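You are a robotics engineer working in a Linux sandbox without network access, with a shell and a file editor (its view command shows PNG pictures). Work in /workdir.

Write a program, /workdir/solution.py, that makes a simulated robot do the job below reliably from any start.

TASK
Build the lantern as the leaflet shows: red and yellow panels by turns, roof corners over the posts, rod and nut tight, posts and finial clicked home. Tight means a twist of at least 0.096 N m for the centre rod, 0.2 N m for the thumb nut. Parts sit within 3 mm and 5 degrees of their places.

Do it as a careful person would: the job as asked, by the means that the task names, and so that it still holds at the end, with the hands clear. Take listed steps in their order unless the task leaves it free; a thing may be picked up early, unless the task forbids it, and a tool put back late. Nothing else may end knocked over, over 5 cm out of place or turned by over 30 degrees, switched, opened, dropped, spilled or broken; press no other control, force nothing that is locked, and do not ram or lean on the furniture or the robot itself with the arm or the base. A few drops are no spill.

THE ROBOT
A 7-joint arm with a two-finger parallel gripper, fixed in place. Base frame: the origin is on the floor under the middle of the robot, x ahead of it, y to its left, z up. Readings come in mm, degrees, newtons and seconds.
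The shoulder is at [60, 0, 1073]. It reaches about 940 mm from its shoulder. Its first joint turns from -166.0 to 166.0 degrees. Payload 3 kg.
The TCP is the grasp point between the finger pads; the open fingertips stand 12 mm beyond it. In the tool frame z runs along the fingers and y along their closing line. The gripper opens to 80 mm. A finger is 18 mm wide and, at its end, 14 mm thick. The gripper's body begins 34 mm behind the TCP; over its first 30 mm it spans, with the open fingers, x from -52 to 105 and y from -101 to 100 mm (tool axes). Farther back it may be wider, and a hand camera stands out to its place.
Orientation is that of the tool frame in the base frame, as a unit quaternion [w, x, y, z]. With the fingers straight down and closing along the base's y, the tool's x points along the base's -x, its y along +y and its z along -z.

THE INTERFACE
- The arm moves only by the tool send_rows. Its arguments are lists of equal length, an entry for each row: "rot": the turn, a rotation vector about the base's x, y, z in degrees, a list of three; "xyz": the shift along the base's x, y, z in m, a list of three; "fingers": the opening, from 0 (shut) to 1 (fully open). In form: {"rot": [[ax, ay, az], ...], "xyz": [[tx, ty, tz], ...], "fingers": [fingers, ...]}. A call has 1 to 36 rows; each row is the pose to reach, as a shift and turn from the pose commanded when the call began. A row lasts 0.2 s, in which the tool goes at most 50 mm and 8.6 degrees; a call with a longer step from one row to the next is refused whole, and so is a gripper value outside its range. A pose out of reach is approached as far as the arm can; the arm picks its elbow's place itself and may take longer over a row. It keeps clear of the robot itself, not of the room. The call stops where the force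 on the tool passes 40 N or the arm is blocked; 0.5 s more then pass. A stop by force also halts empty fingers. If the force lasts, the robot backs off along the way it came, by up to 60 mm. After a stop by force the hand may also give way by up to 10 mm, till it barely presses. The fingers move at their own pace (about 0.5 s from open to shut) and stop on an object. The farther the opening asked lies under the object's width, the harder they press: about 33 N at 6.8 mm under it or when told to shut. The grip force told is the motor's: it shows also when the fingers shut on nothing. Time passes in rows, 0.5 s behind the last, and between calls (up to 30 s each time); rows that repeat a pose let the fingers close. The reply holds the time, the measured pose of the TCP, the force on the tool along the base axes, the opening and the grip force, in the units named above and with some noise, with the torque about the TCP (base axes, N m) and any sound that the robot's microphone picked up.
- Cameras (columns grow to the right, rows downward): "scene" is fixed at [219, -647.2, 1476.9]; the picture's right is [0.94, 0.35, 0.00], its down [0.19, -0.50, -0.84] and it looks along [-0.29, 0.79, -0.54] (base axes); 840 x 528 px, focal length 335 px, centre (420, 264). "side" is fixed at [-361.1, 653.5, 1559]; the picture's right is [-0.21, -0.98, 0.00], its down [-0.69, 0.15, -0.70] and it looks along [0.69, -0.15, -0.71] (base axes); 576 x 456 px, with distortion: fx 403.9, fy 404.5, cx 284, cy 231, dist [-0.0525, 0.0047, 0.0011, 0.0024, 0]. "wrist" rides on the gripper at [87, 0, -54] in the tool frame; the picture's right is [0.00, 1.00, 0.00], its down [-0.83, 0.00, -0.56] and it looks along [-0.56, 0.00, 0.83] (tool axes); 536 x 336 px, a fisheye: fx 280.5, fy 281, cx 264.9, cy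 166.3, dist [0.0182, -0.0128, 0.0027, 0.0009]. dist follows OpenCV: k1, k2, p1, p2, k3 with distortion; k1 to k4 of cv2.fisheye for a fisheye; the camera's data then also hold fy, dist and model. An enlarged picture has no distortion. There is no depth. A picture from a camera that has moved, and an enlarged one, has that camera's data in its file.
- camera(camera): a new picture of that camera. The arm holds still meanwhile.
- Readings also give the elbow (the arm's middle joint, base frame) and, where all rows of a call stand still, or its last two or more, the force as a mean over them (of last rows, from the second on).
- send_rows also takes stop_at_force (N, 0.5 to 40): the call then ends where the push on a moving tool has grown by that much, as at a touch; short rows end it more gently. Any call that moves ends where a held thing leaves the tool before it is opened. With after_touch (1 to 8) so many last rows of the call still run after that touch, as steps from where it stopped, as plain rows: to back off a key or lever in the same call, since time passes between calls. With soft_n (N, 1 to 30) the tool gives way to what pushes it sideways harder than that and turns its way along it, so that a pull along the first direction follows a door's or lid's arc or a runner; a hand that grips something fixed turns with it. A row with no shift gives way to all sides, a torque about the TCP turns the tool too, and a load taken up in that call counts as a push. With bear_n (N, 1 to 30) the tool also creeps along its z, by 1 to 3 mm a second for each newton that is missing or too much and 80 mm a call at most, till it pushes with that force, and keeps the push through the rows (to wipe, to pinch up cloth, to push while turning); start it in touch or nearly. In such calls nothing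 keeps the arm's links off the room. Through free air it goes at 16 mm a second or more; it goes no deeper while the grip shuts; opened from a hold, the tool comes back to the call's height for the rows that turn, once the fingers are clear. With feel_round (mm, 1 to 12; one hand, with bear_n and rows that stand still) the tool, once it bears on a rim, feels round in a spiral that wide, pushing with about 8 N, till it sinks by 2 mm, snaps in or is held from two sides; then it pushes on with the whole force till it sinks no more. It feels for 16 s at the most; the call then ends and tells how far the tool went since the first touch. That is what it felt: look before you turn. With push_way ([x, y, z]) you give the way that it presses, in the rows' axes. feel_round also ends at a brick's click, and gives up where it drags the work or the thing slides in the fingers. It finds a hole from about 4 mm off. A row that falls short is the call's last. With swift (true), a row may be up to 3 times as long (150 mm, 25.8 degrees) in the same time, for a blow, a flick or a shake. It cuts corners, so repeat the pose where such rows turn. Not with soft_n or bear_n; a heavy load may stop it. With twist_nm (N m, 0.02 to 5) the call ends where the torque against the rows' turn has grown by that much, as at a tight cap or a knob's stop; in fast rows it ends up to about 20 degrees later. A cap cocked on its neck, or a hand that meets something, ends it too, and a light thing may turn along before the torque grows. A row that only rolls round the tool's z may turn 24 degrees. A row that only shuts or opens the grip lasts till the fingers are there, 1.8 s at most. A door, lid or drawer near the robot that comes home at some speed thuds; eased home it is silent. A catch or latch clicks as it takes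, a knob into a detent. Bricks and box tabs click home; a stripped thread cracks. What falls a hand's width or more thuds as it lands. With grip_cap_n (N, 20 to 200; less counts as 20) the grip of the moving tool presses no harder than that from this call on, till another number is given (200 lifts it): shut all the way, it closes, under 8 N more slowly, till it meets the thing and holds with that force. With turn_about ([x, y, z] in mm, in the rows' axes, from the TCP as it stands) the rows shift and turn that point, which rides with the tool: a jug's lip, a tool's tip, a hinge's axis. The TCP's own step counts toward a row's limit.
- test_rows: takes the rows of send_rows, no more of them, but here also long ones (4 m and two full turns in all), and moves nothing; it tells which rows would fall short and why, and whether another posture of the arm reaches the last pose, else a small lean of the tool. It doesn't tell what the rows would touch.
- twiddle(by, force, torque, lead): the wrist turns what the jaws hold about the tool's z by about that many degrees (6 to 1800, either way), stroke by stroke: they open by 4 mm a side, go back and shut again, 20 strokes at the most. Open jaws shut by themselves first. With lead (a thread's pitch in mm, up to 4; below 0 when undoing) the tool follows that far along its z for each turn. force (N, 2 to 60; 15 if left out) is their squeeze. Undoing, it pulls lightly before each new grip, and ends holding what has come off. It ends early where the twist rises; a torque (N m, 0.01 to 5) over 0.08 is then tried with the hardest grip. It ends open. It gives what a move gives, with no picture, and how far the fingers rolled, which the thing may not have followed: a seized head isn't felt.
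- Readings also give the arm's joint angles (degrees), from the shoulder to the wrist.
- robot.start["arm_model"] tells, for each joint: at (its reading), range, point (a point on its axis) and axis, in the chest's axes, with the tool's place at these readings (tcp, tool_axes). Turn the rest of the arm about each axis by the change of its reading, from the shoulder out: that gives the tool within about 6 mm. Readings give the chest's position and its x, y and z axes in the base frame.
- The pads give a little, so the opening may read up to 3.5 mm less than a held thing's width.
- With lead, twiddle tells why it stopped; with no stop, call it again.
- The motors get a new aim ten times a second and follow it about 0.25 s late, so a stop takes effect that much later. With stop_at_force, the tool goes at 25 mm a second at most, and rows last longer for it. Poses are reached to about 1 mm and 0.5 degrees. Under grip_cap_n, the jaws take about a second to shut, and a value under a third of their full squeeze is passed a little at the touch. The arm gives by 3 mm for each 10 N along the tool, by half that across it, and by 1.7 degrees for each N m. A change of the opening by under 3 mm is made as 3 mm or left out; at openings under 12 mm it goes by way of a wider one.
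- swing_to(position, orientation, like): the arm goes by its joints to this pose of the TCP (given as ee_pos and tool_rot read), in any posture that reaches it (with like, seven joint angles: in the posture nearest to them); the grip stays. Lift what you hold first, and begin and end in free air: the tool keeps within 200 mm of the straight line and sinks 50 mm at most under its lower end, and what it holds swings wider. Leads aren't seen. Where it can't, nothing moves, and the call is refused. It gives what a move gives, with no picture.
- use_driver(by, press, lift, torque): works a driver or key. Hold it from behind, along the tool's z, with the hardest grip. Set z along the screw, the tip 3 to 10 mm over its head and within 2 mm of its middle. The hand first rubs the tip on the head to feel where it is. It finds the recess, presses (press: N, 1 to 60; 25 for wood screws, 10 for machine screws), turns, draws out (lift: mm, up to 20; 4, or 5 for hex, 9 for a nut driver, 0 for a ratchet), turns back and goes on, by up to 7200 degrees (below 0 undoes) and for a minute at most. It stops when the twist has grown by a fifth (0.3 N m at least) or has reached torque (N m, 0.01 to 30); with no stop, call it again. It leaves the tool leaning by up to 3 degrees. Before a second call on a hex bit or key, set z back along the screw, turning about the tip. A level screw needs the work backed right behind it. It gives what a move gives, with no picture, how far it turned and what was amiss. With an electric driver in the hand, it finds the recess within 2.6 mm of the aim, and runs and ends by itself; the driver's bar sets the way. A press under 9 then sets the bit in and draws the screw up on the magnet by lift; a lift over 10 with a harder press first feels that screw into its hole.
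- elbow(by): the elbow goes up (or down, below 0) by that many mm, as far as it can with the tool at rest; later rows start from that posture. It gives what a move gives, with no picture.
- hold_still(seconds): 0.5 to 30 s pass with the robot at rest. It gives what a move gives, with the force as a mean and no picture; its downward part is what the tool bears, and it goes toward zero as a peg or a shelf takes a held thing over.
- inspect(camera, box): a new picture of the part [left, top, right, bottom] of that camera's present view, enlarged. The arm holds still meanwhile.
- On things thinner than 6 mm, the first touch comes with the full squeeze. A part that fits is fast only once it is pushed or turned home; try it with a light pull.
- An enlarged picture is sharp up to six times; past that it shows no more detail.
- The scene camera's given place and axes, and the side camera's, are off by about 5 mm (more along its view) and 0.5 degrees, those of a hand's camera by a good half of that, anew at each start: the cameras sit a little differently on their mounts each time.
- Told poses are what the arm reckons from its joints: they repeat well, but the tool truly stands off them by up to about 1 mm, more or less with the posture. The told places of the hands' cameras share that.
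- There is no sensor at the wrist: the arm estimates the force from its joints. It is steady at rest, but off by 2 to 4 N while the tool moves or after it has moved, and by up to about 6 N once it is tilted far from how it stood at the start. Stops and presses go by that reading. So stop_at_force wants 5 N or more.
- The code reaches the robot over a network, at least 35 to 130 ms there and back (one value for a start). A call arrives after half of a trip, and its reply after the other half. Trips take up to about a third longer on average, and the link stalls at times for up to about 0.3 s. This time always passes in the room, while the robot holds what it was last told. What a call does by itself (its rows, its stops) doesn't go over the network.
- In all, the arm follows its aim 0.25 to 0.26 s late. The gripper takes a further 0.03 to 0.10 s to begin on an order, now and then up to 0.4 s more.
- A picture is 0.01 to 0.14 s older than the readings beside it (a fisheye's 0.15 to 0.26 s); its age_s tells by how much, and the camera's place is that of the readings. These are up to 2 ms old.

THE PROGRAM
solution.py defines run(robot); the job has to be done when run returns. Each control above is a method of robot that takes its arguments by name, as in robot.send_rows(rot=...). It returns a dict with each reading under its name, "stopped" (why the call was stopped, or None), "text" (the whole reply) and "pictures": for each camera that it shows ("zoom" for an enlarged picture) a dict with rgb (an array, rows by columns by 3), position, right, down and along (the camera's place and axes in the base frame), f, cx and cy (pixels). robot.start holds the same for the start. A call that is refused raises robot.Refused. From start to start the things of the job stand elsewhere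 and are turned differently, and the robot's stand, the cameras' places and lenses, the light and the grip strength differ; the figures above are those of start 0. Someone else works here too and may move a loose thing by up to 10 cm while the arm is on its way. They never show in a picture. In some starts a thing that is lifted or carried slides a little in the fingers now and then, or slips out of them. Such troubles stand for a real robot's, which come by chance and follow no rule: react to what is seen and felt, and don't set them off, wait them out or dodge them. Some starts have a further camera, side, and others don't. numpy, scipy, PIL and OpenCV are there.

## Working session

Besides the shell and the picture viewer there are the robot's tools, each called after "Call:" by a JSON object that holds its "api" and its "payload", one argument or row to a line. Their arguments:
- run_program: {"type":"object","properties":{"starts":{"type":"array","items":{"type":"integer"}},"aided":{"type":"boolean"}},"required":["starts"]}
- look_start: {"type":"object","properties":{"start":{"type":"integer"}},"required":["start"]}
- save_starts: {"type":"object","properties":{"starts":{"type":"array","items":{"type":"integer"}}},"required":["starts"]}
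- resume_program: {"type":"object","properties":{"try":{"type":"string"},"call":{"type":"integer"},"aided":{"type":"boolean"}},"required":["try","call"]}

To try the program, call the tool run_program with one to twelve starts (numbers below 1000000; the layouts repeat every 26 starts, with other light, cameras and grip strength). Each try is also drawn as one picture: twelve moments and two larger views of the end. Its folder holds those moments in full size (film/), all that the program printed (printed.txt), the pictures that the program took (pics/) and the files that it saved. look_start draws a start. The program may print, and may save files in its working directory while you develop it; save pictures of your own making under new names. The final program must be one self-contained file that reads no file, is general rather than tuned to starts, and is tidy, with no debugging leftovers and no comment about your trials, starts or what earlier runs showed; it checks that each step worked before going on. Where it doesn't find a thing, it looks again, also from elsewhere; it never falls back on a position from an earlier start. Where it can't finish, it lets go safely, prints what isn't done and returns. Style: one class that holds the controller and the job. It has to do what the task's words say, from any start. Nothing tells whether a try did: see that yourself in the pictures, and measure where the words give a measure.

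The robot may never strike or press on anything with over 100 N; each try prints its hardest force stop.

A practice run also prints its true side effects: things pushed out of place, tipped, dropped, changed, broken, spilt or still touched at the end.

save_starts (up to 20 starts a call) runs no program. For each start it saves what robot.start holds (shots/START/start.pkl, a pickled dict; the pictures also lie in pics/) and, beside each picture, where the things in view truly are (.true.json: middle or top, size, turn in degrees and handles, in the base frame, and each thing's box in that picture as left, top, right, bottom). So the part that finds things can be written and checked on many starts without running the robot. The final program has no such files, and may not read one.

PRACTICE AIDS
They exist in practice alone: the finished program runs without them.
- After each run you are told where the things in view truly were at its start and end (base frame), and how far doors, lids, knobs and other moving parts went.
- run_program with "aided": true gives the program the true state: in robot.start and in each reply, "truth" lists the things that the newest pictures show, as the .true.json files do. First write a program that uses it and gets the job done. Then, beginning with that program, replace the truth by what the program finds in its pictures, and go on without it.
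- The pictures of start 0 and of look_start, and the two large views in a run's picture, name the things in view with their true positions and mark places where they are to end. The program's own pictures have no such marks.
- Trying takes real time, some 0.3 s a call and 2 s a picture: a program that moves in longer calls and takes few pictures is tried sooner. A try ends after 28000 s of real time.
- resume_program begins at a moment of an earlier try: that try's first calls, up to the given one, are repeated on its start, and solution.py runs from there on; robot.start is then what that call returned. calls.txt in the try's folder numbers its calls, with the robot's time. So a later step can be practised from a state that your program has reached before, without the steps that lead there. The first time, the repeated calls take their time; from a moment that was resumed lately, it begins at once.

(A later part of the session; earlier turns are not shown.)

```bash
cd /workdir && cat src/e_job.py
```

```text
    # ------------------------------------------------------------ picking and carrying

    def loose(self, kind):
        return [thing for thing in self.things if thing.kind == kind and thing.seat is None]

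    def look_round(self, centre, radius, distance):
        """Views of a round piece of the table from three sides, taken one by one as they are wanted."""
        for yaw, lean in ((-30, -8), (50, -8), (10, 25)):
            yaw += self.dice.uniform(-30, 30) * (self.troubles > 1)
            self.travel(self.above_things(self.viewpoint(centre, yaw, lean, distance)))
            yield self.look_at(centre + radius * np.vstack([np.eye(3), -np.eye(3)]))

    def best_match(self, part, views, places):
        """The best match for a loose part over the places: on a tray, on the table, or however it may have fallen."""
        rests = [raised(rest, -drop) for rest in self.rests(part.kind) for drop in (0, TRAY_HEIGHT)]
        resting = self.search(part.kind, views, rests, places, (3, 3, 1, 1, 1, 6), part)
        leaflet = [s for thing in self.things if thing.kind == "leaflet" for s in placed(thing.pose, thing.model.solids)]
        cloud = colour_cloud(self.colour_maps(part.kind, views, part), places + self.table * UP)
        cloud = cloud[(distances(cloud, self.solids(part)) > 0) & (distances(cloud, leaflet) > 20)][:2500]
        fallen = self.search(part.kind, views, attitudes(part.model, HANDLING[part.kind].topples), cloud, (3, 3, 3, 4, 4, 4), part)
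        return fallen if fallen.score > resting.score + 0.04 else resting

    def settle(self, part, views, start):
        """The best fit of a part. Most likely it stands or lies level, but it may also be tilted
        otherwise than it seemed, lie farther along, or lie the other way round."""
        middle, axes = moved(start, part.model.middle), np.vstack([start[:3, :3].T, -start[:3, :3].T])
        upmost, across = axes[axes[:, 2].argmax()], unit(np.cross(UP, start[:3, 2]))
        level = turned(start, middle, np.degrees(np.cross(upmost, UP)) * (upmost[2] > 0.996))
        fits = [(0.06, self.fit(views, part, level, (1.5, 1.5, 1, 0.3, 0.3, 2), about=pose(middle)))]
        starts = [start]
        if tilt_of(start) > 10:
            starts += [turned(start, middle, angle * across) for angle in (-24, -12, 12, 24, 180)]
        if self.troubles:
            starts += [one @ pose(share * part.model.middle) for one in starts[::5] for share in (-0.3, -0.15, 0.15, 0.3)]
        fits += [(0, self.fit(views, part, one, (2, 2, 3, 3, 3, 3), about=pose(middle))) for one in starts]
        for _ in range(20 if self.troubles else 0):
            best = max(fits, key=lambda entry: entry[0] + entry[1].support)[1].pose
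            hop = pose(self.dice.normal(0, 4, 3)) @ turned(best, middle, self.dice.normal(0, 9, 3))
            fits.append((0, self.fit(views, part, hop, (2, 2, 3, 3, 3, 3), about=pose(middle))))
        return max(fits, key=lambda entry: entry[0] + entry[1].support)[1]

    def measure_loose(self, part, where):
        """Looks closely for a loose part at about this pose and measures it. False where it isn't there."""
        centre, lean = moved(where, part.model.middle), 1.5 * HANDLING[part.kind].racked
        looks = self.look_round(centre, part.model.radius + (25 if self.troubles else 12), 250)
        views = [next(looks), next(looks)]
        found = self.search(part.kind, views, self.rests(part.kind), grid(12, 3) + centre * (1, 1, 0), (3, 3, 1, lean, lean, 6), part)
        if self.troubles or found.score < 0.45:
            views += looks
            found = self.best_match(part, views, grid(24, 3) + centre * (1, 1, 0))
        if found.score < 0.25:
            return False
        found = self.settle(part, views, found.pose)
        if found.support < 0.55:
            return False
        part.pose = found.pose
        if HANDLING[part.kind].topples == 90 and tilt_of(part.pose) > 90:
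            part.pose = turned(part.pose, moved(part.pose, part.model.middle), 180 * part.pose[:3, 0])
        return True

    def locate(self, part):
        """Finds a loose part anew: where it was, or else ever farther round."""
        if self.measure_loose(part, part.pose):
            return
        centre, refuted = moved(part.pose, part.model.middle), []
        for reach, distance in ((130, 330), (330, 430), (900, None)):
            if distance:
                views = list(self.look_round(centre, reach + part.model.radius, distance))
            else:
                views = [self.table_view(side, -5) for side in (42, 21, 0, -19, -38)]
            places = self.table_places(views, centre, reach)
            for _ in range(2):
                found = self.best_match(part, views, places[distances(places, refuted) > 0])
                if found.score < 0.2:
                    break
                if self.measure_loose(part, found.pose):
                    return
                refuted.append(drum(25, -1, 1, moved(found.pose, part.model.middle) * (1, 1, 0)))
        raise RuntimeError(f"the {part.kind} was not found")

    def seatings(self, part, way, where, grasp, slack):
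        """The ways to turn the part, where it is to go, that leave the hand room, as (cost, spin)."""
        return self.stances(part, where, grasp, way.hover, way.width + 8, 140 if way.twist else 20, slack)

    def plan(self, part, way, goals):
        """A spin and a grasp of the part that suit both where it is and one of the goals, and that goal."""
        for slack in (0, 2):
            options = []
            for cost, grasp in way.grasps:
                picks = self.stances(part, part.pose, grasp, way.lift, way.width + way.spare, slack=slack)[:4]
                cost += self.dice.uniform(0, 3 * max(self.troubles - 1, 0))
                for goal in goals if picks else []:
                    options += [(cost + a + b, grasp, pick, goal @ spin(put))
                                for b, put in self.seatings(part, way, goal, grasp, slack)[:8] for a, pick in picks]
            for _, grasp, pick, goal in sorted(options, key=lambda option: option[0])[:50]:
                there, home = part.pose @ spin(pick) @ grasp, goal @ grasp
                if self.can_pass([raised(there, way.lift), there, raised(there, way.lift), raised(home, way.hover), home]):
                    return spin(pick), grasp, goal
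        return None

    def pick(self, part, way, turn, grasp):
        """Takes the part and lifts it; the hand comes and goes as steeply as the fingers' faces allow."""
        self.way, self.opening = way, way.width + way.spare
        closing = (part.pose @ turn @ grasp)[:3, 1]
        up = unit(UP - closing[2] * closing)
        self.travel(self.in_reach(pose(50 * up) @ part.pose @ turn @ grasp))
        view = self.look_at(moved(part.pose, part.model.skin))
        lean = 0.6 if way.racked else 0.1
        found = self.fit([view], part, part.pose, (2, 2, 0.3, lean, lean, 1.5))
        if found.support < 0.45:
            raise RuntimeError(f"the {part.kind} is not where it was")
        part.pose = self.origin = found.pose @ turn
        there = part.pose @ grasp
        self.move(pose(30 * up) @ there)
        if self.move(there, stop_at_force=12) and way.dip:
            self.move(raised(there, -way.dip), 0.7, stop_at_force=7)
        if self.tool[2, 3] > there[2, 3] + 3:
            self.move(pose(30 * up) @ there)
            raise RuntimeError(f"the fingers met something at the {part.kind}")
        self.grip(0)
        self.held, self.hold, self.clicked = part, inv(self.tool) @ part.pose, False
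        self.hold[1, 3] -= moved(self.hold, grasp[:3, 3])[1]
        self.check_grip()
        if not self.move(pose(way.lift * up) @ there, 15, stop_at_force=20):
            raise RuntimeError(f"the {part.kind} is stuck")
        self.check_grip()

    def check_grip(self):
        width = self.way.width
        if self.width < 1.5:
            self.lose()
        if not max(width - 4, width / 2) < self.width < width + 2.5:
            raise RuntimeError(f"the {self.held.kind} is badly held")

    def measure_hold(self):
        """Measures how the held part sits in the fingers, where it may have slid or turned."""
        self.check_grip()
        part, held, tall = self.held, self.tool @ self.hold, self.held.model.middle[2] > 60
        views = [self.look_at(moved(held, part.model.skin), 12)]
        if tall:
            views.append(self.look_at(held[None, :3, 3]))
        turns = [(0, angle, 0) for angle in (0, -5, 5, -10, 10, -16, 16, -23, 23)]
        turns += [(0, 0, angle) for angle in (-9, 9, -18, 18) if part.kind == "roof"]
        spread = (1.5, 0.4, 3, 0.3, 2, 4 if part.kind == "roof" else 0.3)

        def merit(found):
            change = inv(self.tool) @ found.pose @ inv(self.hold)
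            shift = change[:3, 3] @ self.hold[:3, :3]
            return found.support - 0.006 * (norm(turn_of(change)) + norm(shift * (1, 1, 0.6)))

        fits = []
        for slide in (0, 7, 14, 21) if tall else (0, 4, 8):
            starts = [self.tool @ pose(turn=turn) @ self.hold @ pose(-slide * UP) for turn in turns]
            fits += [self.fit(views, part, start, spread, about=self.tool) for start in starts]
            best = max(fits, key=merit)
            if merit(best) > 0.92:
                break
        if best.support < 0.5:
            raise RuntimeError(f"the {part.kind} has shifted in the fingers")
        part.pose, self.hold = best.pose, inv(self.tool) @ best.pose

    def free_spots(self, part, rests):
        """The poses in which the part could rest on the bare table before the base."""
        goals = [spot @ rest for spot in self.spots for rest in rests]
        return [goal for goal in goals if self.clearance(moved(goal, part.model.skin), self.solids(part), -np.inf) > 18]

    def put_down(self, where):
        """Lowers the held part by feel till it stands at about this pose, lets go and draws back."""
        there = where @ inv(self.hold)
        if apart(there, self.tool) > 1.5 or norm(turn_of(there @ inv(self.tool))) > 1:
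            self.travel(raised(there, 45))
        self.move(raised(there, -8), 2, stop_at_force=8)
        self.check_grip()
        self.held.pose, self.held = where, None
        self.grip(self.way.width + 12)
        self.move(self.aim @ pose(-45 * UP), 15)

    def handy_spots(self, part, way):
        """The best poses on the table in which to lay the part, so as to take it from there in this way."""
        options = [(cost + extra, goal) for goal in self.free_spots(part, lying_rests(part.model))
                   for extra, grasp in way.grasps[::3] for cost, _ in self.stances(part, goal, grasp, way.lift, way.width + way.spare)[:1]]
        return [goal for _, goal in sorted(options, key=lambda option: option[0])[:18:3]]

    def rescue(self, part):
        """Stands a part that has fallen over on the table; where it can't be taken for that, lays it there first."""
        ways = RESCUES.get(part.kind, [])
        for way in ways:
            goals = self.handy_spots(part, ways[-2]) if way is ways[-1] else self.free_spots(part, [np.eye(4)])[:3]
            choice = self.plan(part, way, goals)
            if choice:
                self.pick(part, way, *choice[:2])
                if "panel" in part.kind and way is not ways[-1]:
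                    self.travel(raised(choice[2] @ inv(self.hold), 45))
                    self.measure_hold()
                return self.put_down(choice[2])
        raise RuntimeError(f"the arm finds no way to take the {part.kind}")

    def built(self, kinds):
        """The fitted parts of these kinds, and their model as one."""
        parts = [thing for thing in self.things if thing.kind in kinds and thing.seat is not None]
        return parts, combined([(part.model, part.seat) for part in parts])

    def measure_lantern(self, guides, spread, reach=0, least_shift=0):
        """Follows the base, and what is built on it, where it has slid. False where the guides don't show."""
        parts, model = self.built(guides)
        view = self.look_at(moved(self.base.pose, model.edges[:, :3]), 2 * spread + reach)
        whole = SimpleNamespace(kind="lantern", model=model)
        found = max((self.fit([view], whole, pose(shift) @ self.base.pose, (spread, spread, 0.5, 0, 0, 0.7 * spread), parts)
                     for shift in grid(reach, 30)), key=lambda found: found.support * ramp(found.seen, 0, 0.2))
        if found.support < 0.5:
            return False
        if norm(moved(found.pose - self.base.pose, 50 * np.eye(3)), axis=1).max() >= least_shift:
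            change = found.pose @ inv(self.base.pose)
            for thing in self.things:
                if thing.seat is not None:
                    thing.pose = change @ thing.pose
        return True

    def watch_lantern(self, way, yaw=0):
        """Looks at the lantern from high up, and finds it again if it has been moved. A big part is held
        aside meanwhile; as that view is a poor one, only a clear shift counts."""
        height = np.median(self.built(way.guides)[1].edges[:, 2])
        aside = way.aside if self.held else 0
        for _ in range(3):
            lookout = self.viewpoint(moved(self.base.pose, height * UP), yaw, -15, 480 - 1.1 * height)
            side = np.sign((self.tool - lookout)[:3, 3] @ lookout[:3, 1]) or 1
            self.travel(self.in_reach(lookout @ pose((0, side * aside, 0))))
            if self.measure_lantern(way.guides, 3, least_shift=4.5 if aside else 0):
                return
            if not self.measure_lantern(way.guides, 12, reach=120):
                break
        raise RuntimeError("the lantern was not found")

    def present(self, seat, yaw):
        """Brings the held part over its seat, measuring both. Gives the seat, turned to suit the arm."""
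        part, way = self.held, self.way
        self.watch_lantern(way, yaw)
        self.measure_hold()
        seats = (seat @ spin(angle) for _, angle in self.seatings(part, way, self.base.pose @ seat, inv(self.hold), 3))
        seat = next((seat for seat in seats if self.can_pass([raised(self.home(seat), way.hover), self.home(seat)])), None)
        if seat is None:
            raise RuntimeError(f"the arm finds no way to fit the {part.kind}")
        self.travel(raised(self.home(seat), way.hover))
        self.check_grip()
        if not way.aside:
            self.measure_lantern(way.guides, 1)
            if part.model.spins is ROUND:
                self.measure_hold()
            self.move(raised(self.home(seat), way.hover), 10, stop_at_force=12)
        return seat

    def home(self, seat):
        """The tool's pose with the held part on the seat."""
        return self.base.pose @ seat @ inv(self.hold)
```

```bash
cd /workdir && cat src/f_steps.py src/g_run.py src/b2_handling.py
```

```text
    # ------------------------------------------------------------ fitting

    def line_up(self, goal):
        """Brings the held part's foot, in free air, to where it is with the tool at the goal."""
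        self.move(goal, 10)
        for _ in range(3):
            miss = ((goal - self.tool) @ self.hold)[:3, 3]
            if norm(miss[:2]) < 0.3 and abs(miss[2]) < 1:
                break
            self.move(pose(miss) @ self.aim)

    def lower(self, home, height, step=2.0, **options):
        """Aims straight down for a height above home. Gives the height that the tool reached."""
        self.move(raised(self.aim, home[2, 3] + height - self.aim[2, 3]), step, **options)
        return self.tool[2, 3] - home[2, 3]

    def rise(self, height):
        self.move(self.in_reach(raised(self.aim, height)), 15)

    def enter(self, home, gate, tries):
        """Lowers the held part past a gate; where it lands on a rim, tries close by. Gives home, moved
        to where the part went in."""
        across = unit(home[:3, 1] * (1, 1, 0))
        offsets = NEAR_TRIES[:tries, :2] * self.way.pitch @ [np.cross(UP, across), across]
        if self.lower(home, gate + 7, 5, stop_at_force=12) > gate + 9:
            raise RuntimeError(f"the {self.held.kind} met something")
        for offset in offsets:
            shifted = pose(offset) @ home
            self.line_up(raised(shifted, gate + 6.5))
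            if self.lower(shifted, gate - 2.7) < gate:
                return shifted
            self.lower(shifted, gate + 6.5, 10)
            self.check_grip()
        raise RuntimeError(f"the {self.held.kind} does not go in")

    def set_down(self, home):
        """Lowers the held part till its seat bears it."""
        height = self.lower(home, 4, 5, stop_at_force=12)
        if height < 7:
            height = self.lower(home, -4.5)
            self.lower(home, height, 10)
        if not -3 < height < 2.2:
            raise RuntimeError(f"the {self.held.kind} does not come to rest on its seat")

    def push_home(self, home):
        """Pushes the held part ever harder till it clicks, or as hard as the grip allows."""
        height = self.lower(home, 3, 4, stop_at_force=12)
        for depth in (6, 9, 12, 15):
            height = self.lower(home, -depth, 3)
            if self.clicked or self.reply["stopped"] or height < -2.5:
                break
        self.lower(home, height, 10)
        if height > 5:
            raise RuntimeError(f"the {self.held.kind} jams")

    def press_home(self, part):
        """Presses on the top of a part with a shut finger till it clicks."""
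        grasps = axial_grasps(2 * part.model.middle[2] + 10, (0, 8, -8, 16, -16), cost=0.3)
        options = [(extra + cost, spin(angle) @ grasp @ pose((0, 7, 0)))
                   for extra, grasp in grasps for cost, angle in self.stances(part, part.pose, grasp, 30, 14)]
        if not options:
            raise RuntimeError(f"the arm finds no way to press on the {part.kind}")
        start = raised(part.pose @ min(options, key=lambda option: option[0])[1], 7)
        self.grip(0)
        self.travel(raised(start, 25))
        self.move(start, stop_at_force=12)
        self.move(raised(start, -19), 1, stop_at_force=33)
        self.move(start)
        if not self.clicked:
            raise RuntimeError(f"the {part.kind} does not click")

    def start_thread(self, home):
        """Presses the held part lightly on its thread and gives it most of a turn."""
        if self.lower(home, THREAD_LENGTH + 3, 5, stop_at_force=12) > THREAD_LENGTH + 6:
            raise RuntimeError(f"the {self.held.kind} does not get down to its thread")
        height = self.lower(home, THREAD_LENGTH - 3.5)
        axis = pose((self.aim @ self.hold)[:3, 3])
        turn = self.posture(self.aim)[2] + 100
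        self.send([raised(axis @ spin(-angle) @ inv(axis) @ self.aim, -angle / 360 * THREAD_LEAD)
                   for angle in np.linspace(0, turn, int(turn / 8) + 2)[1:]])
        self.lower(home, height - turn / 360 * THREAD_LEAD, 10)

    def twiddle(self, part, by, torque):
        """Takes the part on its thread anew and turns it. Gives the turn, and whether the twist stopped it."""
        way = HANDLING[part.kind]
        top = moved(part.pose, way.grasps[0][1][:3, 3])
        grip, self.opening = hand_pose(top, bearing(top - self.shoulder) + 100), way.width + 10
        if norm(top - self.tool[:3, 3]) > 30:
            self.travel(raised(grip, 45))
        self.move(grip, 10)
        reply = self.read(self.robot.twiddle(by=by, force=30, torque=torque, lead=THREAD_LEAD))
        self.aim, self.opening = self.tool, self.width
        above_seat = part.pose[2, 3] - (self.base.pose @ part.seat)[2, 3]
        part.pose = raised(part.pose, -min(reply["fingers rolled"] / 360 * THREAD_LEAD, above_seat))
        return reply["fingers rolled"], "twist" in (reply["stopped"] or "")

    def tighten(self, part):
        """Runs the part down its thread, then turns it till it twice stands a twist well over the least."""
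        least, turned = HANDLING[part.kind].twist, 0
        while turned < 2 * 360 * THREAD_LENGTH / THREAD_LEAD:
            turn, stopped = self.twiddle(part, 1800, 0.07)
            turned += max(turn, 200)
            if stopped:
                break
        part.pose, stood = self.base.pose @ part.seat, 0
        for margin in (1.5, 1.5, 1.5, 1.3, 1.3, 1.15, 1.15):
            stood = stood + 1 if self.twiddle(part, 150, margin * least)[1] else 0
            if stood == 2:
                return
        raise RuntimeError(f"the {part.kind} does not get tight")

    def misplacement(self, part):
        """How far the part sits from its seat, by a picture from here; None where it doesn't show there."""
        part.pose = self.base.pose @ part.seat
        view = self.look_at(moved(part.pose, part.model.skin))
        lean = 1.2 if "panel" in part.kind else 0.4
        found = self.fit([view], part, part.pose, (0.7, 0.7, 1.5, lean, lean, 0 if part.model.spins is ROUND else 2))
        error = inv(part.pose) @ found.pose
        return (norm(error[:3, 3]), norm(turn_of(error))) if found.support > 0.42 else None

    def confirm(self, part, tolerance=3):
        """Rises from a fitted part and looks whether it sits in its place, from other sides too if in doubt."""
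        self.rise(50)
        for yaw in (None, -40, 60):
            if yaw:
                self.travel(self.above_things(self.viewpoint(moved(part.pose, part.model.middle), yaw, -20, 250)))
            error = self.misplacement(part)
            if error and error[0] < tolerance and error[1] < 4:
                return
        raise RuntimeError(f"the {part.kind} does not sit in its place")

    def roof_turn(self):
        """Measures how far the roof's corners are turned from the posts."""
        (roof,), _ = self.built(["roof"])
        for yaw in (-20, 60, 20):
            self.travel(self.above_things(self.viewpoint(roof.pose[:3, 3] - 50 * UP, yaw, 12, 360)))
            if self.measure_lantern(("base", "post"), 3):
                view = self.look_at(moved(roof.pose, roof.model.skin), 12)
                found = max((self.fit([view], roof, roof.pose @ spin(angle), (1, 1, 1, 0.3, 0.3, 2))
                             for angle in range(-25, 26, 5)), key=lambda found: found.support)
                if found.support > 0.6:
                    return turn_of(inv(roof.pose) @ found.pose)[2]
        raise RuntimeError("the roof does not sit in its place")

    def square_roof(self):
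        """Turns the loose roof by its boss till its corners are over the posts."""
        for _ in range(5):
            self.rise(50)
            error = self.roof_turn() - ROOF_ALLOWANCE
            if abs(error) < 1.5:
                return
            grip, self.opening = self.base.pose @ self.roof_grip, HANDLING["roof"].width + 14
            self.travel(raised(grip, 50))
            if not self.move(grip, stop_at_force=12):
                raise RuntimeError("the fingers met something at the roof")
            self.grip(0)
            self.move(turned(grip, self.base.pose[:3, 3], -error * UP))
            self.roof_grip = inv(self.base.pose) @ self.aim
            self.grip(HANDLING["roof"].width + 14)
        raise RuntimeError("the roof does not stay square")

    def install(self, seat):
        """Takes the held part to its seat, fits it and lets go."""
        part, way = self.held, self.way
        for attempt, yaw in enumerate((0, 35, -35)):
            try:
                seat = self.present(seat, yaw)
                home = self.home(seat)
                for gate in way.gates:
                    home = self.enter(home, gate, 15 + 5 * attempt)
                (self.start_thread if way.twist else self.push_home if way.clicks else self.set_down)(home)
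                break
            except RuntimeError as trouble:
                if not self.held or attempt == 2:
                    raise
                print(f"Trying again, as {trouble}.")
                self.draw_out(seat)
        self.held, part.seat = None, seat
        part.pose = raised(self.base.pose @ seat, THREAD_LENGTH - 1 if way.twist else 0)
        if part.kind == "roof":
            self.roof_grip = inv(self.base.pose) @ self.tool
        self.grip(way.width + 10)

    def draw_out(self, seat):
        """Lifts the held part out of the lantern."""
        height = self.home(seat)[2, 3] + self.way.hover - self.aim[2, 3]
        if height > 0 and apart(self.tool @ self.hold, self.base.pose) < 100:
            self.move(raised(self.aim, height), 10)

    # ------------------------------------------------------------ the whole job

    def back_off(self, seat):
        """Puts down what is still held, opens the fingers and rises. A part that has left its rack goes on the table."""
        try:
            if self.held:
                self.draw_out(seat)
                out_of_rack = self.way.racked and (self.tool @ self.hold)[2, 3] > self.origin[2, 3] + 12
                self.put_down(self.table_seat() if out_of_rack else self.origin)
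        except RuntimeError as trouble:
            print(f"Letting go here, as {trouble}.")
            if self.held:
                self.lower(pose(self.table * UP), 15, 3, stop_at_force=8)
                self.held.pose, self.held, self.opening = self.tool @ self.hold, None, self.way.width + 20
        self.grip(self.opening)
        self.rise(50)

    def table_seat(self):
        """A pose on the table at which the arm can stand the held part."""
        for spot in self.free_spots(self.held, [np.eye(4)]):
            for _, angle in self.seatings(self.held, self.way, spot, inv(self.hold), 3)[:5]:
                there = spot @ spin(angle) @ inv(self.hold)
                if self.can_pass([raised(there, 45), there]):
                    return spot @ spin(angle)
        raise RuntimeError(f"there is no room to put the {self.held.kind} down")

    def fetch(self, part, seat):
        """Takes a part for its seat. It is looked for anew unless it stands untouched in its rack."""
        way = HANDLING[part.kind]
        if way.aside:
            self.watch_lantern(way)
        for _ in range(4):
            if self.troubles or not way.racked:
                self.locate(part)
            choice = self.plan(part, way, [self.base.pose @ seat])
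            if choice:
                return self.pick(part, way, *choice[:2])
            if self.troubles:
                self.rescue(part)
            self.troubles = max(self.troubles, 1)
        raise RuntimeError(f"the {part.kind} does not stay upright")

    def fasten(self, part):
        """Makes a part that sits on its seat fast, and checks it."""
        way = HANDLING[part.kind]
        if part.kind in ("roof", "nut"):
            self.square_roof()
        if way.twist:
            self.tighten(part)
        if way.clicks and not self.clicked:
            self.confirm(part, 6)
            self.press_home(part)
        self.confirm(part)
        if part.kind == "nut" and abs(self.roof_turn()) > 4:
            self.twiddle(part, -150, 0.6)
            raise RuntimeError("the roof has turned with the nut")

    def fill(self, kind, seat):
        """Gets a part of this kind into the seat."""
        if not self.loose(kind):
            self.survey([name for name in LEAST_SCORE if name.split()[0] in kind])
        part = min(self.loose(kind), key=lambda thing: apart(thing.pose, pose(self.shoulder)), default=None)
        if part is None:
            raise RuntimeError(f"no {kind} was found")
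        for attempt in range(6):
            self.troubles = attempt
            try:
                self.unwind()
                if part.seat is None:
                    self.fetch(part, seat)
                    self.install(seat)
                return self.fasten(part)
            except (RuntimeError, self.robot.Refused) as trouble:
                print(f"Trying again, as {trouble}.")
                self.back_off(seat)
                if part.seat is not None and not self.misplacement(part):
                    part.seat = None
        raise RuntimeError(f"the {kind} could not be fitted")

    def build(self):
        for attempt in range(3):
            try:
                self.find_base()
                break
            except RuntimeError:
                if attempt == 2:
                    raise
        self.survey(LEAST_SCORE)
        for kind, seats in STEPS:
            for seat in sorted(seats, key=lambda seat: -apart(self.base.pose @ seat, pose(self.shoulder))):
                self.fill(kind, seat)
                self.to_do.remove(kind)
        self.rise(60)


def run(robot):
    builder = LanternBuilder(robot)
    try:
        builder.build()
        print("The lantern is built.")
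    except (RuntimeError, robot.Refused) as trouble:
        print(f"Stopped, as {trouble}. Not fitted: {', '.join(builder.to_do)}.")


def handling(width, grasps, hover=45, gates=(), pitch=(0, 0), guides=("base",), spare=14, lift=30, aside=0,
             racked=False, twist=0.0, clicks=False, topples=110, dip=0):
    """How a kind of part is taken and fitted.

    width: between the fingers; spare: the opening beyond that; grasps: (cost, the tool's pose on the part);
    racked: whether a rack holds it; lift: to get it free; guides: the built parts that show its seat;
    aside: how far it has to be held out of their way; hover: above its seat, clear of them;
    gates: heights that it only gets below once it is in line; pitch: between tries at a gate, along
    and across the fingers; twist: the torque that makes it tight; clicks: whether it clicks home;
    topples: the greatest tilt at which it is looked for after a fall, 90 where both ends are alike;
    dip: how far the fingertips feel for the ground under it."""
    return SimpleNamespace(**locals())


def axial_grasps(height, leans, back=0, cost=0.1):
    return [(cost * abs(lean), hand_pose(height * UP, 0, lean) @ pose(-back * UP)) for lean in leans]


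def lying_grasps(heights, leans, thickness, yaw=0):
    """Grasps across a part that lies on the ground, with the fingertips just clear of that. The heights,
    and the leans from its axis, are given best first; the camera may be on either side."""
    grasps = []
    for rank, lean in enumerate(leans):
        cosine, sine, _ = np.abs(heading(lean))
        back = 12 + (9 * cosine + 1 - thickness / 2) / sine
        grasps += [(rank + place, hand_pose(height * UP, yaw, side * lean) @ pose(-back * UP))
                   for place, height in enumerate(heights) for side in (1, -1)]
    return grasps


def rescues(width, high, anywhere, thickness=None, yaw=0, dip=0):
    """Two ways to take a part that has fallen over: high up, to stand it on the table again,
    and anywhere, to lay it there first."""
    return [handling(width, lying_grasps(heights, leans, thickness or width, yaw), spare=11, dip=dip)
            for heights, leans in ((high, (64, 52, 76)), (anywhere, (90, 105, 75, 120, 60, 135)))]


def lying_rests(model):
    """The ways to lay a part down at the origin, other than with its top along x."""
    return [pose(model.skin[:, 1].max() * UP, (0, 0, angle)) @ pose(turn=(0, 90, 0)) @ spin(90) @ pose(-model.middle)
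            for angle in range(60, 301, 30)]


PANEL_GRASPS = [(0.1 * abs(lean) + 2 * (height - 124), hand_pose((-np.sign(lean) * 13, 0, height), 0, lean))
                for lean in (-32, -24, 24, 32) for height in (124, 128)]
PANEL_HANDLING = handling(4, PANEL_GRASPS, 30, [15], (1.0, 0.8), racked=True, topples=90)
HANDLING = {
    "rod": handling(8, axial_grasps(180, (0, 6, 12), cost=0.5), 30, [9.8], (1.2, 1.0), lift=36, racked=True, twist=0.096),
    "lamp": handling(36, axial_grasps(65, (55, -64), 3), 212, [194, 103], (3, 3), spare=18, aside=170),
    "post": handling(15, axial_grasps(122, (0, 10, 20, 30, 38, -10, -20, -30)), 35, [14.5], (1.5, 1.0),
                     spare=12, racked=True, clicks=True),
    "red panel": PANEL_HANDLING,
    "yellow panel": PANEL_HANDLING,
    "frame": handling(10.5, [(0, hand_pose((40, 0, 13)))], 96, [80, 6.5], (1.5, 1.5), ("post", "rod"), aside=170, topples=40),
    "roof": handling(30.5, [(0, hand_pose(46 * UP, yaw)) for yaw in (0, 30)], 86, [35.5, 13], (0.7, 0.7),
                     ("frame", "rod"), spare=18, aside=270, topples=40),
    "nut": handling(29, axial_grasps(13.5, (0,)), 44, [22], (0.7, 0.55), ("roof", "rod"), twist=0.2, topples=90),
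    "finial": handling(23, axial_grasps(22, (0, 20, -20, 38, -38, 48, -48, 58, -58), 6), 30, [6], (0.7, 0.7),
                       ("roof", "rod", "nut"), clicks=True),
}
PANEL_RESCUES = [handling(4, [(0, hand_pose((-np.sign(lean) * 18, 0, 115), 0, lean)) for lean in (-70, -50, 50, 70)]),
                 *rescues(56, (110, 90, 70), (66, 90, 42, 114, 18), 4, 90, dip=5)]
RESCUES = {
    "rod": rescues(15.5, (80, 100, 60), (80, 60, 100, 40, 20, 8)),
    "lamp": rescues(36, (55,), (40, 55, 28, 66)),
    "post": rescues(15, (110, 90, 65), (70, 90, 50, 110, 30, 125, 12)),
    "red panel": PANEL_RESCUES,
    "yellow panel": PANEL_RESCUES,
    "finial": rescues(22.5, (22,), (22,)),
}

# The leaflet's steps: each kind of part and its seats on the base.
GROOVE = pose((GROOVE_CIRCLE, 0, 16), (0, 0, 90))
STEPS = [
    ("rod", [pose(BASE_HEIGHT * UP)]),
    ("lamp", [pose(BASE_HEIGHT * UP)]),
    ("post", [pose(SOCKET_CIRCLE * heading(angle) + 16 * UP) for angle in CORNERS]),
    ("red panel", [spin(angle) @ GROOVE for angle in (30, 150, 270)]),
    ("yellow panel", [spin(angle) @ GROOVE for angle in (90, 210, 330)]),
    ("frame", [pose(150.4 * UP)]),
    ("roof", [pose(160.7 * UP)]),
    ("nut", [pose(208.7 * UP)]),
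    ("finial", [pose(224.3 * UP)]),
]
ROOF_ALLOWANCE = 0.5  # The nut drags the roof round a little as it comes tight.
THREAD_LEAD = 1.25
THREAD_LENGTH = 7.5
NEAR_TRIES = np.vstack([(0, 0, 0), heading(np.array([0, 180, 60, 240, 120, 300])),
                        2 * heading(np.array([0, 180])), 1.8 * heading(np.array([30, 210, 150, 330, 90, 270])),
                        3 * heading(np.array([0, 180])), 2.7 * heading(np.array([20, 200, 160, 340, 60, 240, 120, 300]))])
```

```bash
cd /workdir && cat src/z_dev.py mk.sh build.sh sm lg; ls runs | tail -30; tail -40 runs/041_start37/log.txt | cut -c1-220
```

```text
# ================= development only
import pickle,time,traceback,sys,builtins
np.set_printoptions(precision=2,suppress=True,linewidth=200)
LOGF=[None]
def log(*a):
    if LOGF[0] is None: LOGF[0]=open('log.txt','w')
    builtins.print(*a,file=LOGF[0],flush=True)
def print(*a): log('!!',*a); builtins.print(*a)
def draw(v,items,others=()):
    im=np.ascontiguousarray(np.clip((v.image[:,:,::-1]/255.)**0.7*255,0,255).astype(np.uint8))
    for m,T in items:
        P=moved(T,outline(m,moved(inv(T),v.camera[:3,3]))[:,:3]); P=P[~hidden(v.camera[:3,3],P,[*placed(T,m.solids),*v.hand,*others])]
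        for p in project(v,P):
            if np.all(np.abs(p)<5000): cv2.circle(im,tuple(int(a) for a in p*16),12,(0,255,0),-1,cv2.LINE_AA,4)
    return im
def p6(T): return '[%s | %s]'%(' '.join('%.1f'%a for a in T[:3,3]),' '.join('%.1f'%a for a in turn_of(T)))
class Counted:
    def __init__(s,r,n=0): s.r=r; s.n=n; s.start=r.start; s.Refused=r.Refused; s.spent={}; s.truth=r.start.get('truth'); s.known={}; s.quiet=set()
    def __getattr__(s,name):
        f=getattr(s.r,name)
        def g(**k):
            s.n+=1; t=time.time(); o=f(**k); s.spent[name]=s.spent.get(name,0)+time.time()-t
            if o.get('truth'): s.truth=o['truth']
            odd=[l for l in o['text'].split('\n') if not l.startswith(('t:','joints allow','ee_pos','tool_rot','ft_force','torque','gripper_w','grip_f','joint an','elbow','chest','mean force','every row','stops so far','picture','The picture'))]
            if odd and name not in('camera','inspect'): log('   #%d %s %s: %s'%(s.n,name,{a:b for a,b in k.items() if a not in('rot','xyz','fingers')},' / '.join(odd)[:300]))
            if 'ee_pos' in o: s.trace.write('%d %s t%.1f %s w%.1f g%.0f F%s J%s %s\n'%(s.n,name,o['t'],o['ee_pos'],o['gripper_width'],o['grip_force'],o['ft_force'],[round(a) for a in o['joint angles']],{a:b for a,b in k.items() if a not in('rot','xyz','fingers')} or '')); s.trace.flush()
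            return o
        return g
NAMES={'roof':'lantern roof','base':'lantern base','lantern':'lantern base'}
class Dev(LanternBuilder):
    def __init__(s,robot,state=None):
        s.k=0; s.t0=time.time(); s.step=0; s.skip=0
        if state is None: LanternBuilder.__init__(s,Counted(robot))
        else:
            d=pickle.load(open('/workdir/runs/%s/%s.pkl'%state,'rb')); s.__dict__.update(d); s.robot=Counted(robot,d['calls']); s.reply=robot.start
            for t in s.things: t.model=SHAPES[t.kind]
            if 'to_do' not in d: s.step-=1
            s.clicked=False; s.to_do=[k for k,S in STEPS for _ in S]; s.origin=d.get('origin'); s.joints=robot.start['joint angles']; s.way=d.get('way'); s.troubles=0; s.dice=np.random.default_rng(0); s.roof_grip=d.get('roof_grip')
            if 'spots' not in d: s.spots=[pose(s.base.pose[:3,3],(0,0,s.ahead()))@pose((-150,y,0)) for y in (0,-45,45,-90,90)]
        s.robot.trace=open('trace.txt','w')
    def save(s,name):
        d={k:v for k,v in s.__dict__.items() if k not in('robot','reply','t0')}; d['calls']=s.robot.n
        w=d['wide_view']; d['wide_view']=SimpleNamespace(**{**vars(w),'image':np.zeros(w.image.shape[:2]+(1,),np.uint8),'edges':None})
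        pickle.dump(d,open(name+'.pkl','wb')); log('== saved',name,'call',s.robot.n,'real %.0f s'%(time.time()-s.t0),'sim',s.reply.get('t'),{k:round(v) for k,v in s.robot.spent.items()})
    def true(s,kind,T,model):
        key=NAMES.get(kind,kind); c=moved(T,(0,0,23) if key=='lantern base' else model.middle)
        L=sorted([t for t in (s.robot.truth or []) if key in t['name']],key=lambda t:norm(np.array(t['centre'])-c))
        return 'true-fit %s tilt %d/%.1f yaw %d'%((np.array(L[0]['centre'])-c).round(1),L[0]['tilt'],tilt_of(T),L[0]['yaw']) if L else ''
    def view_of(s,picture):
        v=LanternBuilder.view_of(s,picture); v.n=s.robot.n; return v
    def look_at(s,*a,**k):
        v=LanternBuilder.look_at(s,*a,**k)
        if s.robot.truth: open('truth.txt','a').write('%d %s\n'%(s.robot.n,[(t['name'],t['centre'],t['yaw'],t['tilt']) for t in s.robot.truth]))
        return v
    batch=None
    def fit(s,views,thing,start,spread,parts=(),**o):
        f=LanternBuilder.fit(s,views,thing,start,spread,parts,**o); rec=(views,SimpleNamespace(**{**vars(thing),'pose':start}),thing is s.held,spread,o,f,s.solids(thing,*parts)+(placed(s.tool@s.hold,s.held.model.solids) if s.held and s.held is not thing else []))
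        if s.batch is None: s.record(*rec)
        else: s.batch.append(rec)
        return f
    def record(s,views,thing,held,spread,o,f,oth,extra=''):
        s.k+=1; A=o.get('about',pose(thing.pose[:3,3])); d=inv(A)@f.pose@inv(thing.pose)@A
        log(' fit%d #%d %s%s q=%.2f seen %.2f'%(s.k,s.robot.n,thing.kind,' held' if held else '',f.support,f.seen),'d',p6(d),extra,s.true(thing.kind,f.pose,thing.model))
        im=draw(views[0],[(thing.model,f.pose)],oth); cv2.putText(im,'%d %s %.2f'%(s.k,thing.kind,f.support),(4,30),0,0.5,(0,255,255),1); cv2.imwrite('fit%03d.jpg'%s.k,im)
        pickle.dump(dict(views=[SimpleNamespace(**{**v.__dict__,'image':None,'edges':None}) for v in views],kind=thing.kind,model=thing.model if thing.kind=='lantern' else None,pose=thing.pose,spread=spread,o=o,others=oth,result=f.pose),open('fit%03d.pkl'%s.k,'wb'))
    def measure_hold(s):
        s.batch=[]; old=s.hold
        try: LanternBuilder.measure_hold(s)
        finally:
            B,s.batch=s.batch,None
            if B:
                f=next((b[5] for b in B if s.held and b[5].pose is s.held.pose),max((b[5] for b in B),key=lambda f:f.support))
                s.record(*B[0][:5],f,B[0][6],'foot %s first %.2f'%((s.hold-old)[:3,3].round(1),B[0][5].support))
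    def settle(s,part,views,start):
        s.batch=[]; r=LanternBuilder.settle(s,part,views,start); B,s.batch=s.batch,None
        k=next((i for i,b in enumerate(B) if b[5] is r),0); s.record(*B[k],'settle %d of %s'%(k,' '.join('%.2f'%b[5].support for b in B))); return r
    def measure_lantern(s,way,spread,reach=0,**k):
        old,s.batch=s.batch,[]
        try: return LanternBuilder.measure_lantern(s,way,spread,reach,**k)
        finally:
            B,s.batch=s.batch,old
            if B: s.record(*max(B,key=lambda b:b[5].support*ramp(b[5].seen,0,0.2)),'WIDE' if reach else '')
    def roof_turn(s):
        s.batch=[]; r=None
        try: r=LanternBuilder.roof_turn(s); return r
        finally:
            B,s.batch=s.batch,None; y={t['name']:t['yaw'] for t in s.robot.truth or []}
            if B: s.record(*max(B,key=lambda b:b[5].support))
            log(' ROOF TURN',r and round(r,1),'true',(y['lantern roof']-y['lantern base']+30)%60-30 if 'lantern roof' in y and 'lantern base' in y else None)
    drop=0
    def pass_through(s,waypoints):
        if s.drop and s.held:
            s.drop-=1; P=[step for a,b in zip([s.aim,*waypoints],waypoints) for step in s.path(a,b)]
            n=1+int(np.random.default_rng(s.robot.n).uniform(0.2,0.9)*len(P)); s.send(P[:n]); s.opening=s.way.width+14; s.send(P[n-1:n+2]+[P[min(n+1,len(P)-1)]]*6)
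            log('!! DEV DROP',s.held.kind,'from',p6(s.tool@s.hold)); s.lose()
        LanternBuilder.pass_through(s,waypoints)
    quick=False
    def unwind(s):
        if s.quick and s.troubles>3: raise KeyError('enough')
        j=s.joints; LanternBuilder.unwind(s); log(' joints',[round(a) for a in j],*(['UNWOUND',[round(a) for a in s.joints]] if s.joints is not j else []))
    def put_down(s,where):
        LanternBuilder.put_down(s,where); log(' put down #%d'%s.robot.n,p6(where),s.posture(s.aim).round())
    def search(s,kind,views,*a,**k):
        t=time.process_time(); b=LanternBuilder.search(s,kind,views,*a,**k); s.k+=1
        log(' search%d'%s.k,'#%d'%s.robot.n,kind,'%.2f'%b.score,p6(b.pose) if b.pose is not None else None,s.true(kind,b.pose,b.model) if b.pose is not None else '','%.1fs'%(time.process_time()-t))
        cv2.imwrite('fit%03d.jpg'%s.k,draw(views[-1],[(b.model,b.pose)] if b.pose is not None else []))
        pickle.dump(dict(views=[SimpleNamespace(**{**v.__dict__,'image':None,'edges':None}) for v in views],kind=kind,result=b.pose,others=s.solids()),open('fit%03d.pkl'%s.k,'wb'))
        return b
    def plan(s,part,way,goals):
        t=time.process_time(); n=s.robot.n; r=LanternBuilder.plan(s,part,way,goals); P=r and part.pose@r[0]@r[1]
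        log(' plan',part.kind,*(['pick',s.posture(P).round(),'%.0f'%s.stretch(P)] if r else ['NONE']),'tests',s.robot.n-n,'%.1fs'%(time.process_time()-t)); return r
    def present(s,*a):
        r=LanternBuilder.present(s,*a); H=s.home(r); log(' put',s.posture(H).round(),'%.0f'%s.stretch(H)); return r
    def press_home(s,part):
        log('!! PRESS',*s.lows); s.lows=[]; LanternBuilder.press_home(s,part)
    def pick(s,*a):
        r=LanternBuilder.pick(s,*a); log(' picked #%d w %.1f g %.0f'%(s.robot.n,s.width,s.reply['grip_force'])); return r
    def lower(s,home,height,*a,**k):
        h=LanternBuilder.lower(s,home,height,*a,**k); s.lows.append('%.1f>%.1f'%(height,h)); return h
    lows=[]
    def enter(s,home,gate,tries):
        s.lows=[]; n=s.robot.n
        try: h=LanternBuilder.enter(s,home,gate,tries); log(' entered #%d gate %s at'%(s.robot.n,gate),((h-home)[:3,3]@np.array([np.cross(UP,unit(home[:3,1]*(1,1,0))),unit(home[:3,1]*(1,1,0))]).T).round(1),'calls',s.robot.n-n,*[l for l in s.lows[1:] if l.startswith('%.1f>'%(gate-2.7))]); return h
        except RuntimeError: log(' not entered',gate,*s.lows); raise
        finally: s.lows=[]
    def confirm(s,part,*a):
        log(' lows',*s.lows); s.lows=[]; return LanternBuilder.confirm(s,part,*a)
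    def fill(s,kind,seat):
        if any(t.kind==kind and t.seat is not None and apart(t.seat,seat)<5 for t in s.things): return
        s.save('step%02d'%(s.step+1)); s.step+=1; log('--- step',s.step,kind,'at',p6(seat)); LanternBuilder.fill(s,kind,seat)
    def find_base(s):
        if s.base is None: LanternBuilder.find_base(s)
    def calibrate(s):
        LanternBuilder.calibrate(s); log('mount',p6(s.mount))
    def survey(s,kinds):
        if len(s.things)==1 or kinds is not LEAST_SCORE: LanternBuilder.survey(s,kinds); log('cast',s.cast,len(s.things))
def devrun(robot,state=None,job=None):
    b=Dev(robot,state)
    try: (job or LanternBuilder.build)(b); print('DONE')
    except Exception: print(traceback.format_exc()[-500:])
    b.save('end'); builtins.print('step',b.step,'real %.0f s'%(time.time()-b.t0),'sim',b.reply.get('t'))
def ld(f):
    import glob,os
    d=pickle.load(open(f,'rb'))
    D=os.path.dirname(f); C=[int(l.split()[0]) for l in open(D+'/calls.txt') if l.split()[-1] in('camera','inspect')]
    P=sorted(glob.glob(D+'/pics/*.png'),key=lambda p:int(os.path.basename(p).split('_')[0])); M=dict(zip(C[::-1],P[::-1]))
    for v in d['views']:
        g=[M[v.n]]; v.file=g[0]; v.image=cv2.GaussianBlur(cv2.imread(g[0])[:,:,::-1].astype(np.float32),(0,0),0.8); v.edges=edge_field(v.image)
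    d['model']=d.get('model') or SHAPES[d['kind']]
    return d
def refit(f,**k):
    d={**ld(f),**k}; t=time.time(); r=fit_outline(d['views'],d['model'],d['pose'],d['spread'],others=d['others'],**d['o']); return d,r

def drops(b):
    b.find_base(); b.survey(LEAST_SCORE); S=dict(STEPS); b.quick=True
    far=lambda k:sorted(S[k],key=lambda seat:-apart(b.base.pose@seat,pose(b.shoulder)))
    for kind,i in (('rod',0),('lamp',0),('post',0),('red panel',0),('yellow panel',0)):
        b.drop=1
        try: b.fill(kind,far(kind)[i])
        except (RuntimeError,KeyError) as e: print('GAVE UP',kind,e)
# usage: mk.sh 'python code for run body'
cd /workdir && bash build.sh && { cat dbg.py; printf 'def run(robot):\n    %s\n' "${1:-devrun(robot)}"; } > solution.py
cd /workdir && cat src/a_geo.py src/b_shapes.py src/b2_handling.py src/c_sight.py src/d_class.py src/e_job.py src/f_steps.py src/g_run.py > lantern.py
cat lantern.py src/z_dev.py > dbg.py; python3 -c "import dbg"
#!/usr/bin/env python3
import sys,re,glob
for d in sorted(sum([glob.glob('runs/%s*'%a) for a in sys.argv[1:]],[])):
    out=[]; 
    try: L=open(d+'/log.txt').read().split('\n')
    except OSError: print(d,'no log'); continue
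    for l in L:
        if l.startswith('--- step'): w=l.split(); out.append('|%s%s'%(w[2],w[3][:2]))
        elif l.startswith(' entered'):
            n=len(re.findall('>',l)); 
            if n>1: out.append('t%d'%n)
        elif l.startswith(' not entered'): out.append('NOENTRY')
        elif l.startswith('!!'): out.append('<'+l[3:].replace('Trying again, as the ','')[:70]+'>')
        elif 'left the tool' in l: out.append('SLIP'+l.split()[0])
        elif 'passed its limit' in l: out.append('FORCE'+l.split()[0])
        elif 'heard' in l and 'snap' not in l: out.append(l.split()[0]+re.search(r'heard: \w+',l).group(0))
        elif 'short' in l and 'test_rows' not in l: out.append('SHORT'+l.split()[0])
        elif l.startswith('== saved end'): out.append(' '.join(l.split()[3:10]))
    print(d[5:],' '.join(out).replace(' |','|'))
#!/bin/bash
# lg RUN step [step2]
awk -v a=$2 -v b=${3:-$2} '/^--- step/{n=$3} n>=a && n<=b' runs/$1/log.txt | grep -v ": stops so far: [0-9]*, the hardest at [0-9]* N$" | grep -v "^== saved" | sed 's/ -0\.0/ 0/g; s/ 0\.0/ 0/g; s/\[-\?0\.0 /[0 /g; s/  */ /g' | cut -c1-${W:-190}
037_start20
037_start3
038_start0
038_start1
038_start2
038_start20
038_start3
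038_start4
038_start5
038_start6
039_start33
039_start34
039_start35
039_start36
039_start38
039_start39
039_start40
039_start41
039_start42
039_start43
039_start44
039_start45
040_start46
040_start47
040_start48
040_start49
041_start37
041_start50
041_start51
041_start52
 search95 #331 red panel 0.10 [474.5 244.8 739.7 | 1.1 -1.2 105.9] true-fit [ 19.3  10.8 -63.6] tilt 90/1.4 yaw -79 1.2s
 search96 #331 red panel 0.74 [430.2 240.9 741.0 | 63.6 77.5 77.5] true-fit [-1.   0.2  1. ] tilt 90/90.0 yaw -79 19.1s
 fit97 #331 red panel q=0.91 seen 0.76 d [0.0 0.0 -0.0 | -0.0 0.0 0.0] settle 0 of 0.91 0.91 0.24 0.49 0.91 0.30 0.91 0.48 0.63 0.66 0.52 0.52 0.67 0.63 0.48 0.92 0.56 0.91 0.42 0.18 0.24 0.42 0.30 0.57 0.44 0.91 0.34 0.
 plan red panel NONE tests 0 0.0s
 plan red panel NONE tests 0 0.0s
 plan red panel pick [ -9. -24. -21.] 335 tests 1 0.8s
 fit98 #334 red panel q=0.95 seen 0.58 d [-0.0 -0.6 0.4 | -0.0 -0.0 -0.0]  true-fit [-1.   0.7  0.7] tilt 90/90.0 yaw -79
   #337 send_rows {'stop_at_force': 7}: stopped in row 6: the force on the tool changed by as much as was asked; the commanded pose now lies on the row's line, as far along as the tool got
 picked #339 w 54.9 g 23
 fit99 #343 red panel held q=0.97 seen 0.55 d [-2.2 0.2 0.7 | -0.0 0.1 -0.1] foot [-2.1  0.4  0.9] first 0.97 true-fit [-1.   0.2  1.5] tilt 180/0.2 yaw 41
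   #345 send_rows {'stop_at_force': 8}: stopped in row 4: the force on the tool changed by as much as was asked; the commanded pose now lies on the row's line, as far along as the tool got
 put down #347 [406.0 356.7 739.6 | 0.0 0.0 40.7] [-63.  12.  78.]
 search100 #352 red panel 0.39 [405.6 358.1 747.3 | 0.0 -0.3 39.9] true-fit [-0.4  0.  -7.3] tilt 180/0.3 yaw 41 0.3s
   #353 send_rows {}: out of reach, approached as far as the arm can: row 7 (row 7: the arm would meet the robot's body; short by 12.0 mm and 6.0 degrees)
!! Trying again, as the arm did not get through.
   #355 send_rows {}: out of reach, approached as far as the arm can: row 1 (row 1: the arm would meet the robot's body; short by 12.0 mm and 0.0 degrees)
   #356 send_rows {}: out of reach, approached as far as the arm can: row 1 (row 1: the arm would meet the robot's body; short by 38.0 mm and 4.0 degrees)
!! Trying again, as the arm did not get through.
   #358 send_rows {}: out of reach, approached as far as the arm can: row 1 (row 1: the arm would meet the robot's body; short by 12.0 mm and 0.0 degrees)
   #359 send_rows {}: out of reach, approached as far as the arm can: row 1 (row 1: the arm would meet the robot's body; short by 38.0 mm and 4.0 degrees)
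!! Trying again, as the arm did not get through.
   #361 send_rows {}: out of reach, approached as far as the arm can: row 1 (row 1: the arm would meet the robot's body; short by 12.0 mm and 0.0 degrees)
!! GAVE UP red panel 'enough'
== saved step05 call 361 real 1422 s sim 981.3 {'send_rows': 751, 'camera': 11, 'inspect': 79, 'test_rows': 111}
--- step 5 yellow panel at [58.5 -33.8 16.0 | 0.0 0.0 60.0]
   #362 send_rows {}: out of reach, approached as far as the arm can: row 1 (row 1: the arm would meet the robot's body; short by 38.0 mm and 4.0 degrees)
!! Trying again, as the arm did not get through.
   #364 send_rows {}: out of reach, approached as far as the arm can: row 1 (row 1: the arm would meet the robot's body; short by 12.0 mm and 0.0 degrees)
   #365 send_rows {}: out of reach, approached as far as the arm can: row 1 (row 1: the arm would meet the robot's body; short by 38.0 mm and 4.0 degrees)
!! Trying again, as the arm did not get through.
   #367 send_rows {}: out of reach, approached as far as the arm can: row 1 (row 1: the arm would meet the robot's body; short by 12.0 mm and 0.0 degrees)
   #368 send_rows {}: out of reach, approached as far as the arm can: row 1 (row 1: the arm would meet the robot's body; short by 38.0 mm and 4.0 degrees)
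!! Trying again, as the arm did not get through.
   #370 send_rows {}: out of reach, approached as far as the arm can: row 1 (row 1: the arm would meet the robot's body; short by 12.0 mm and 0.0 degrees)
   #371 send_rows {}: out of reach, approached as far as the arm can: row 1 (row 1: the arm would meet the robot's body; short by 38.0 mm and 4.0 degrees)
!! Trying again, as the arm did not get through.
   #373 send_rows {}: out of reach, approached as far as the arm can: row 1 (row 1: the arm would meet the robot's body; short by 12.0 mm and 0.0 degrees)
!! GAVE UP yellow panel 'enough'
!! DONE
== saved end call 373 real 1431 s sim 993.8 {'send_rows': 760, 'camera': 11, 'inspect': 79, 'test_rows': 111}
```

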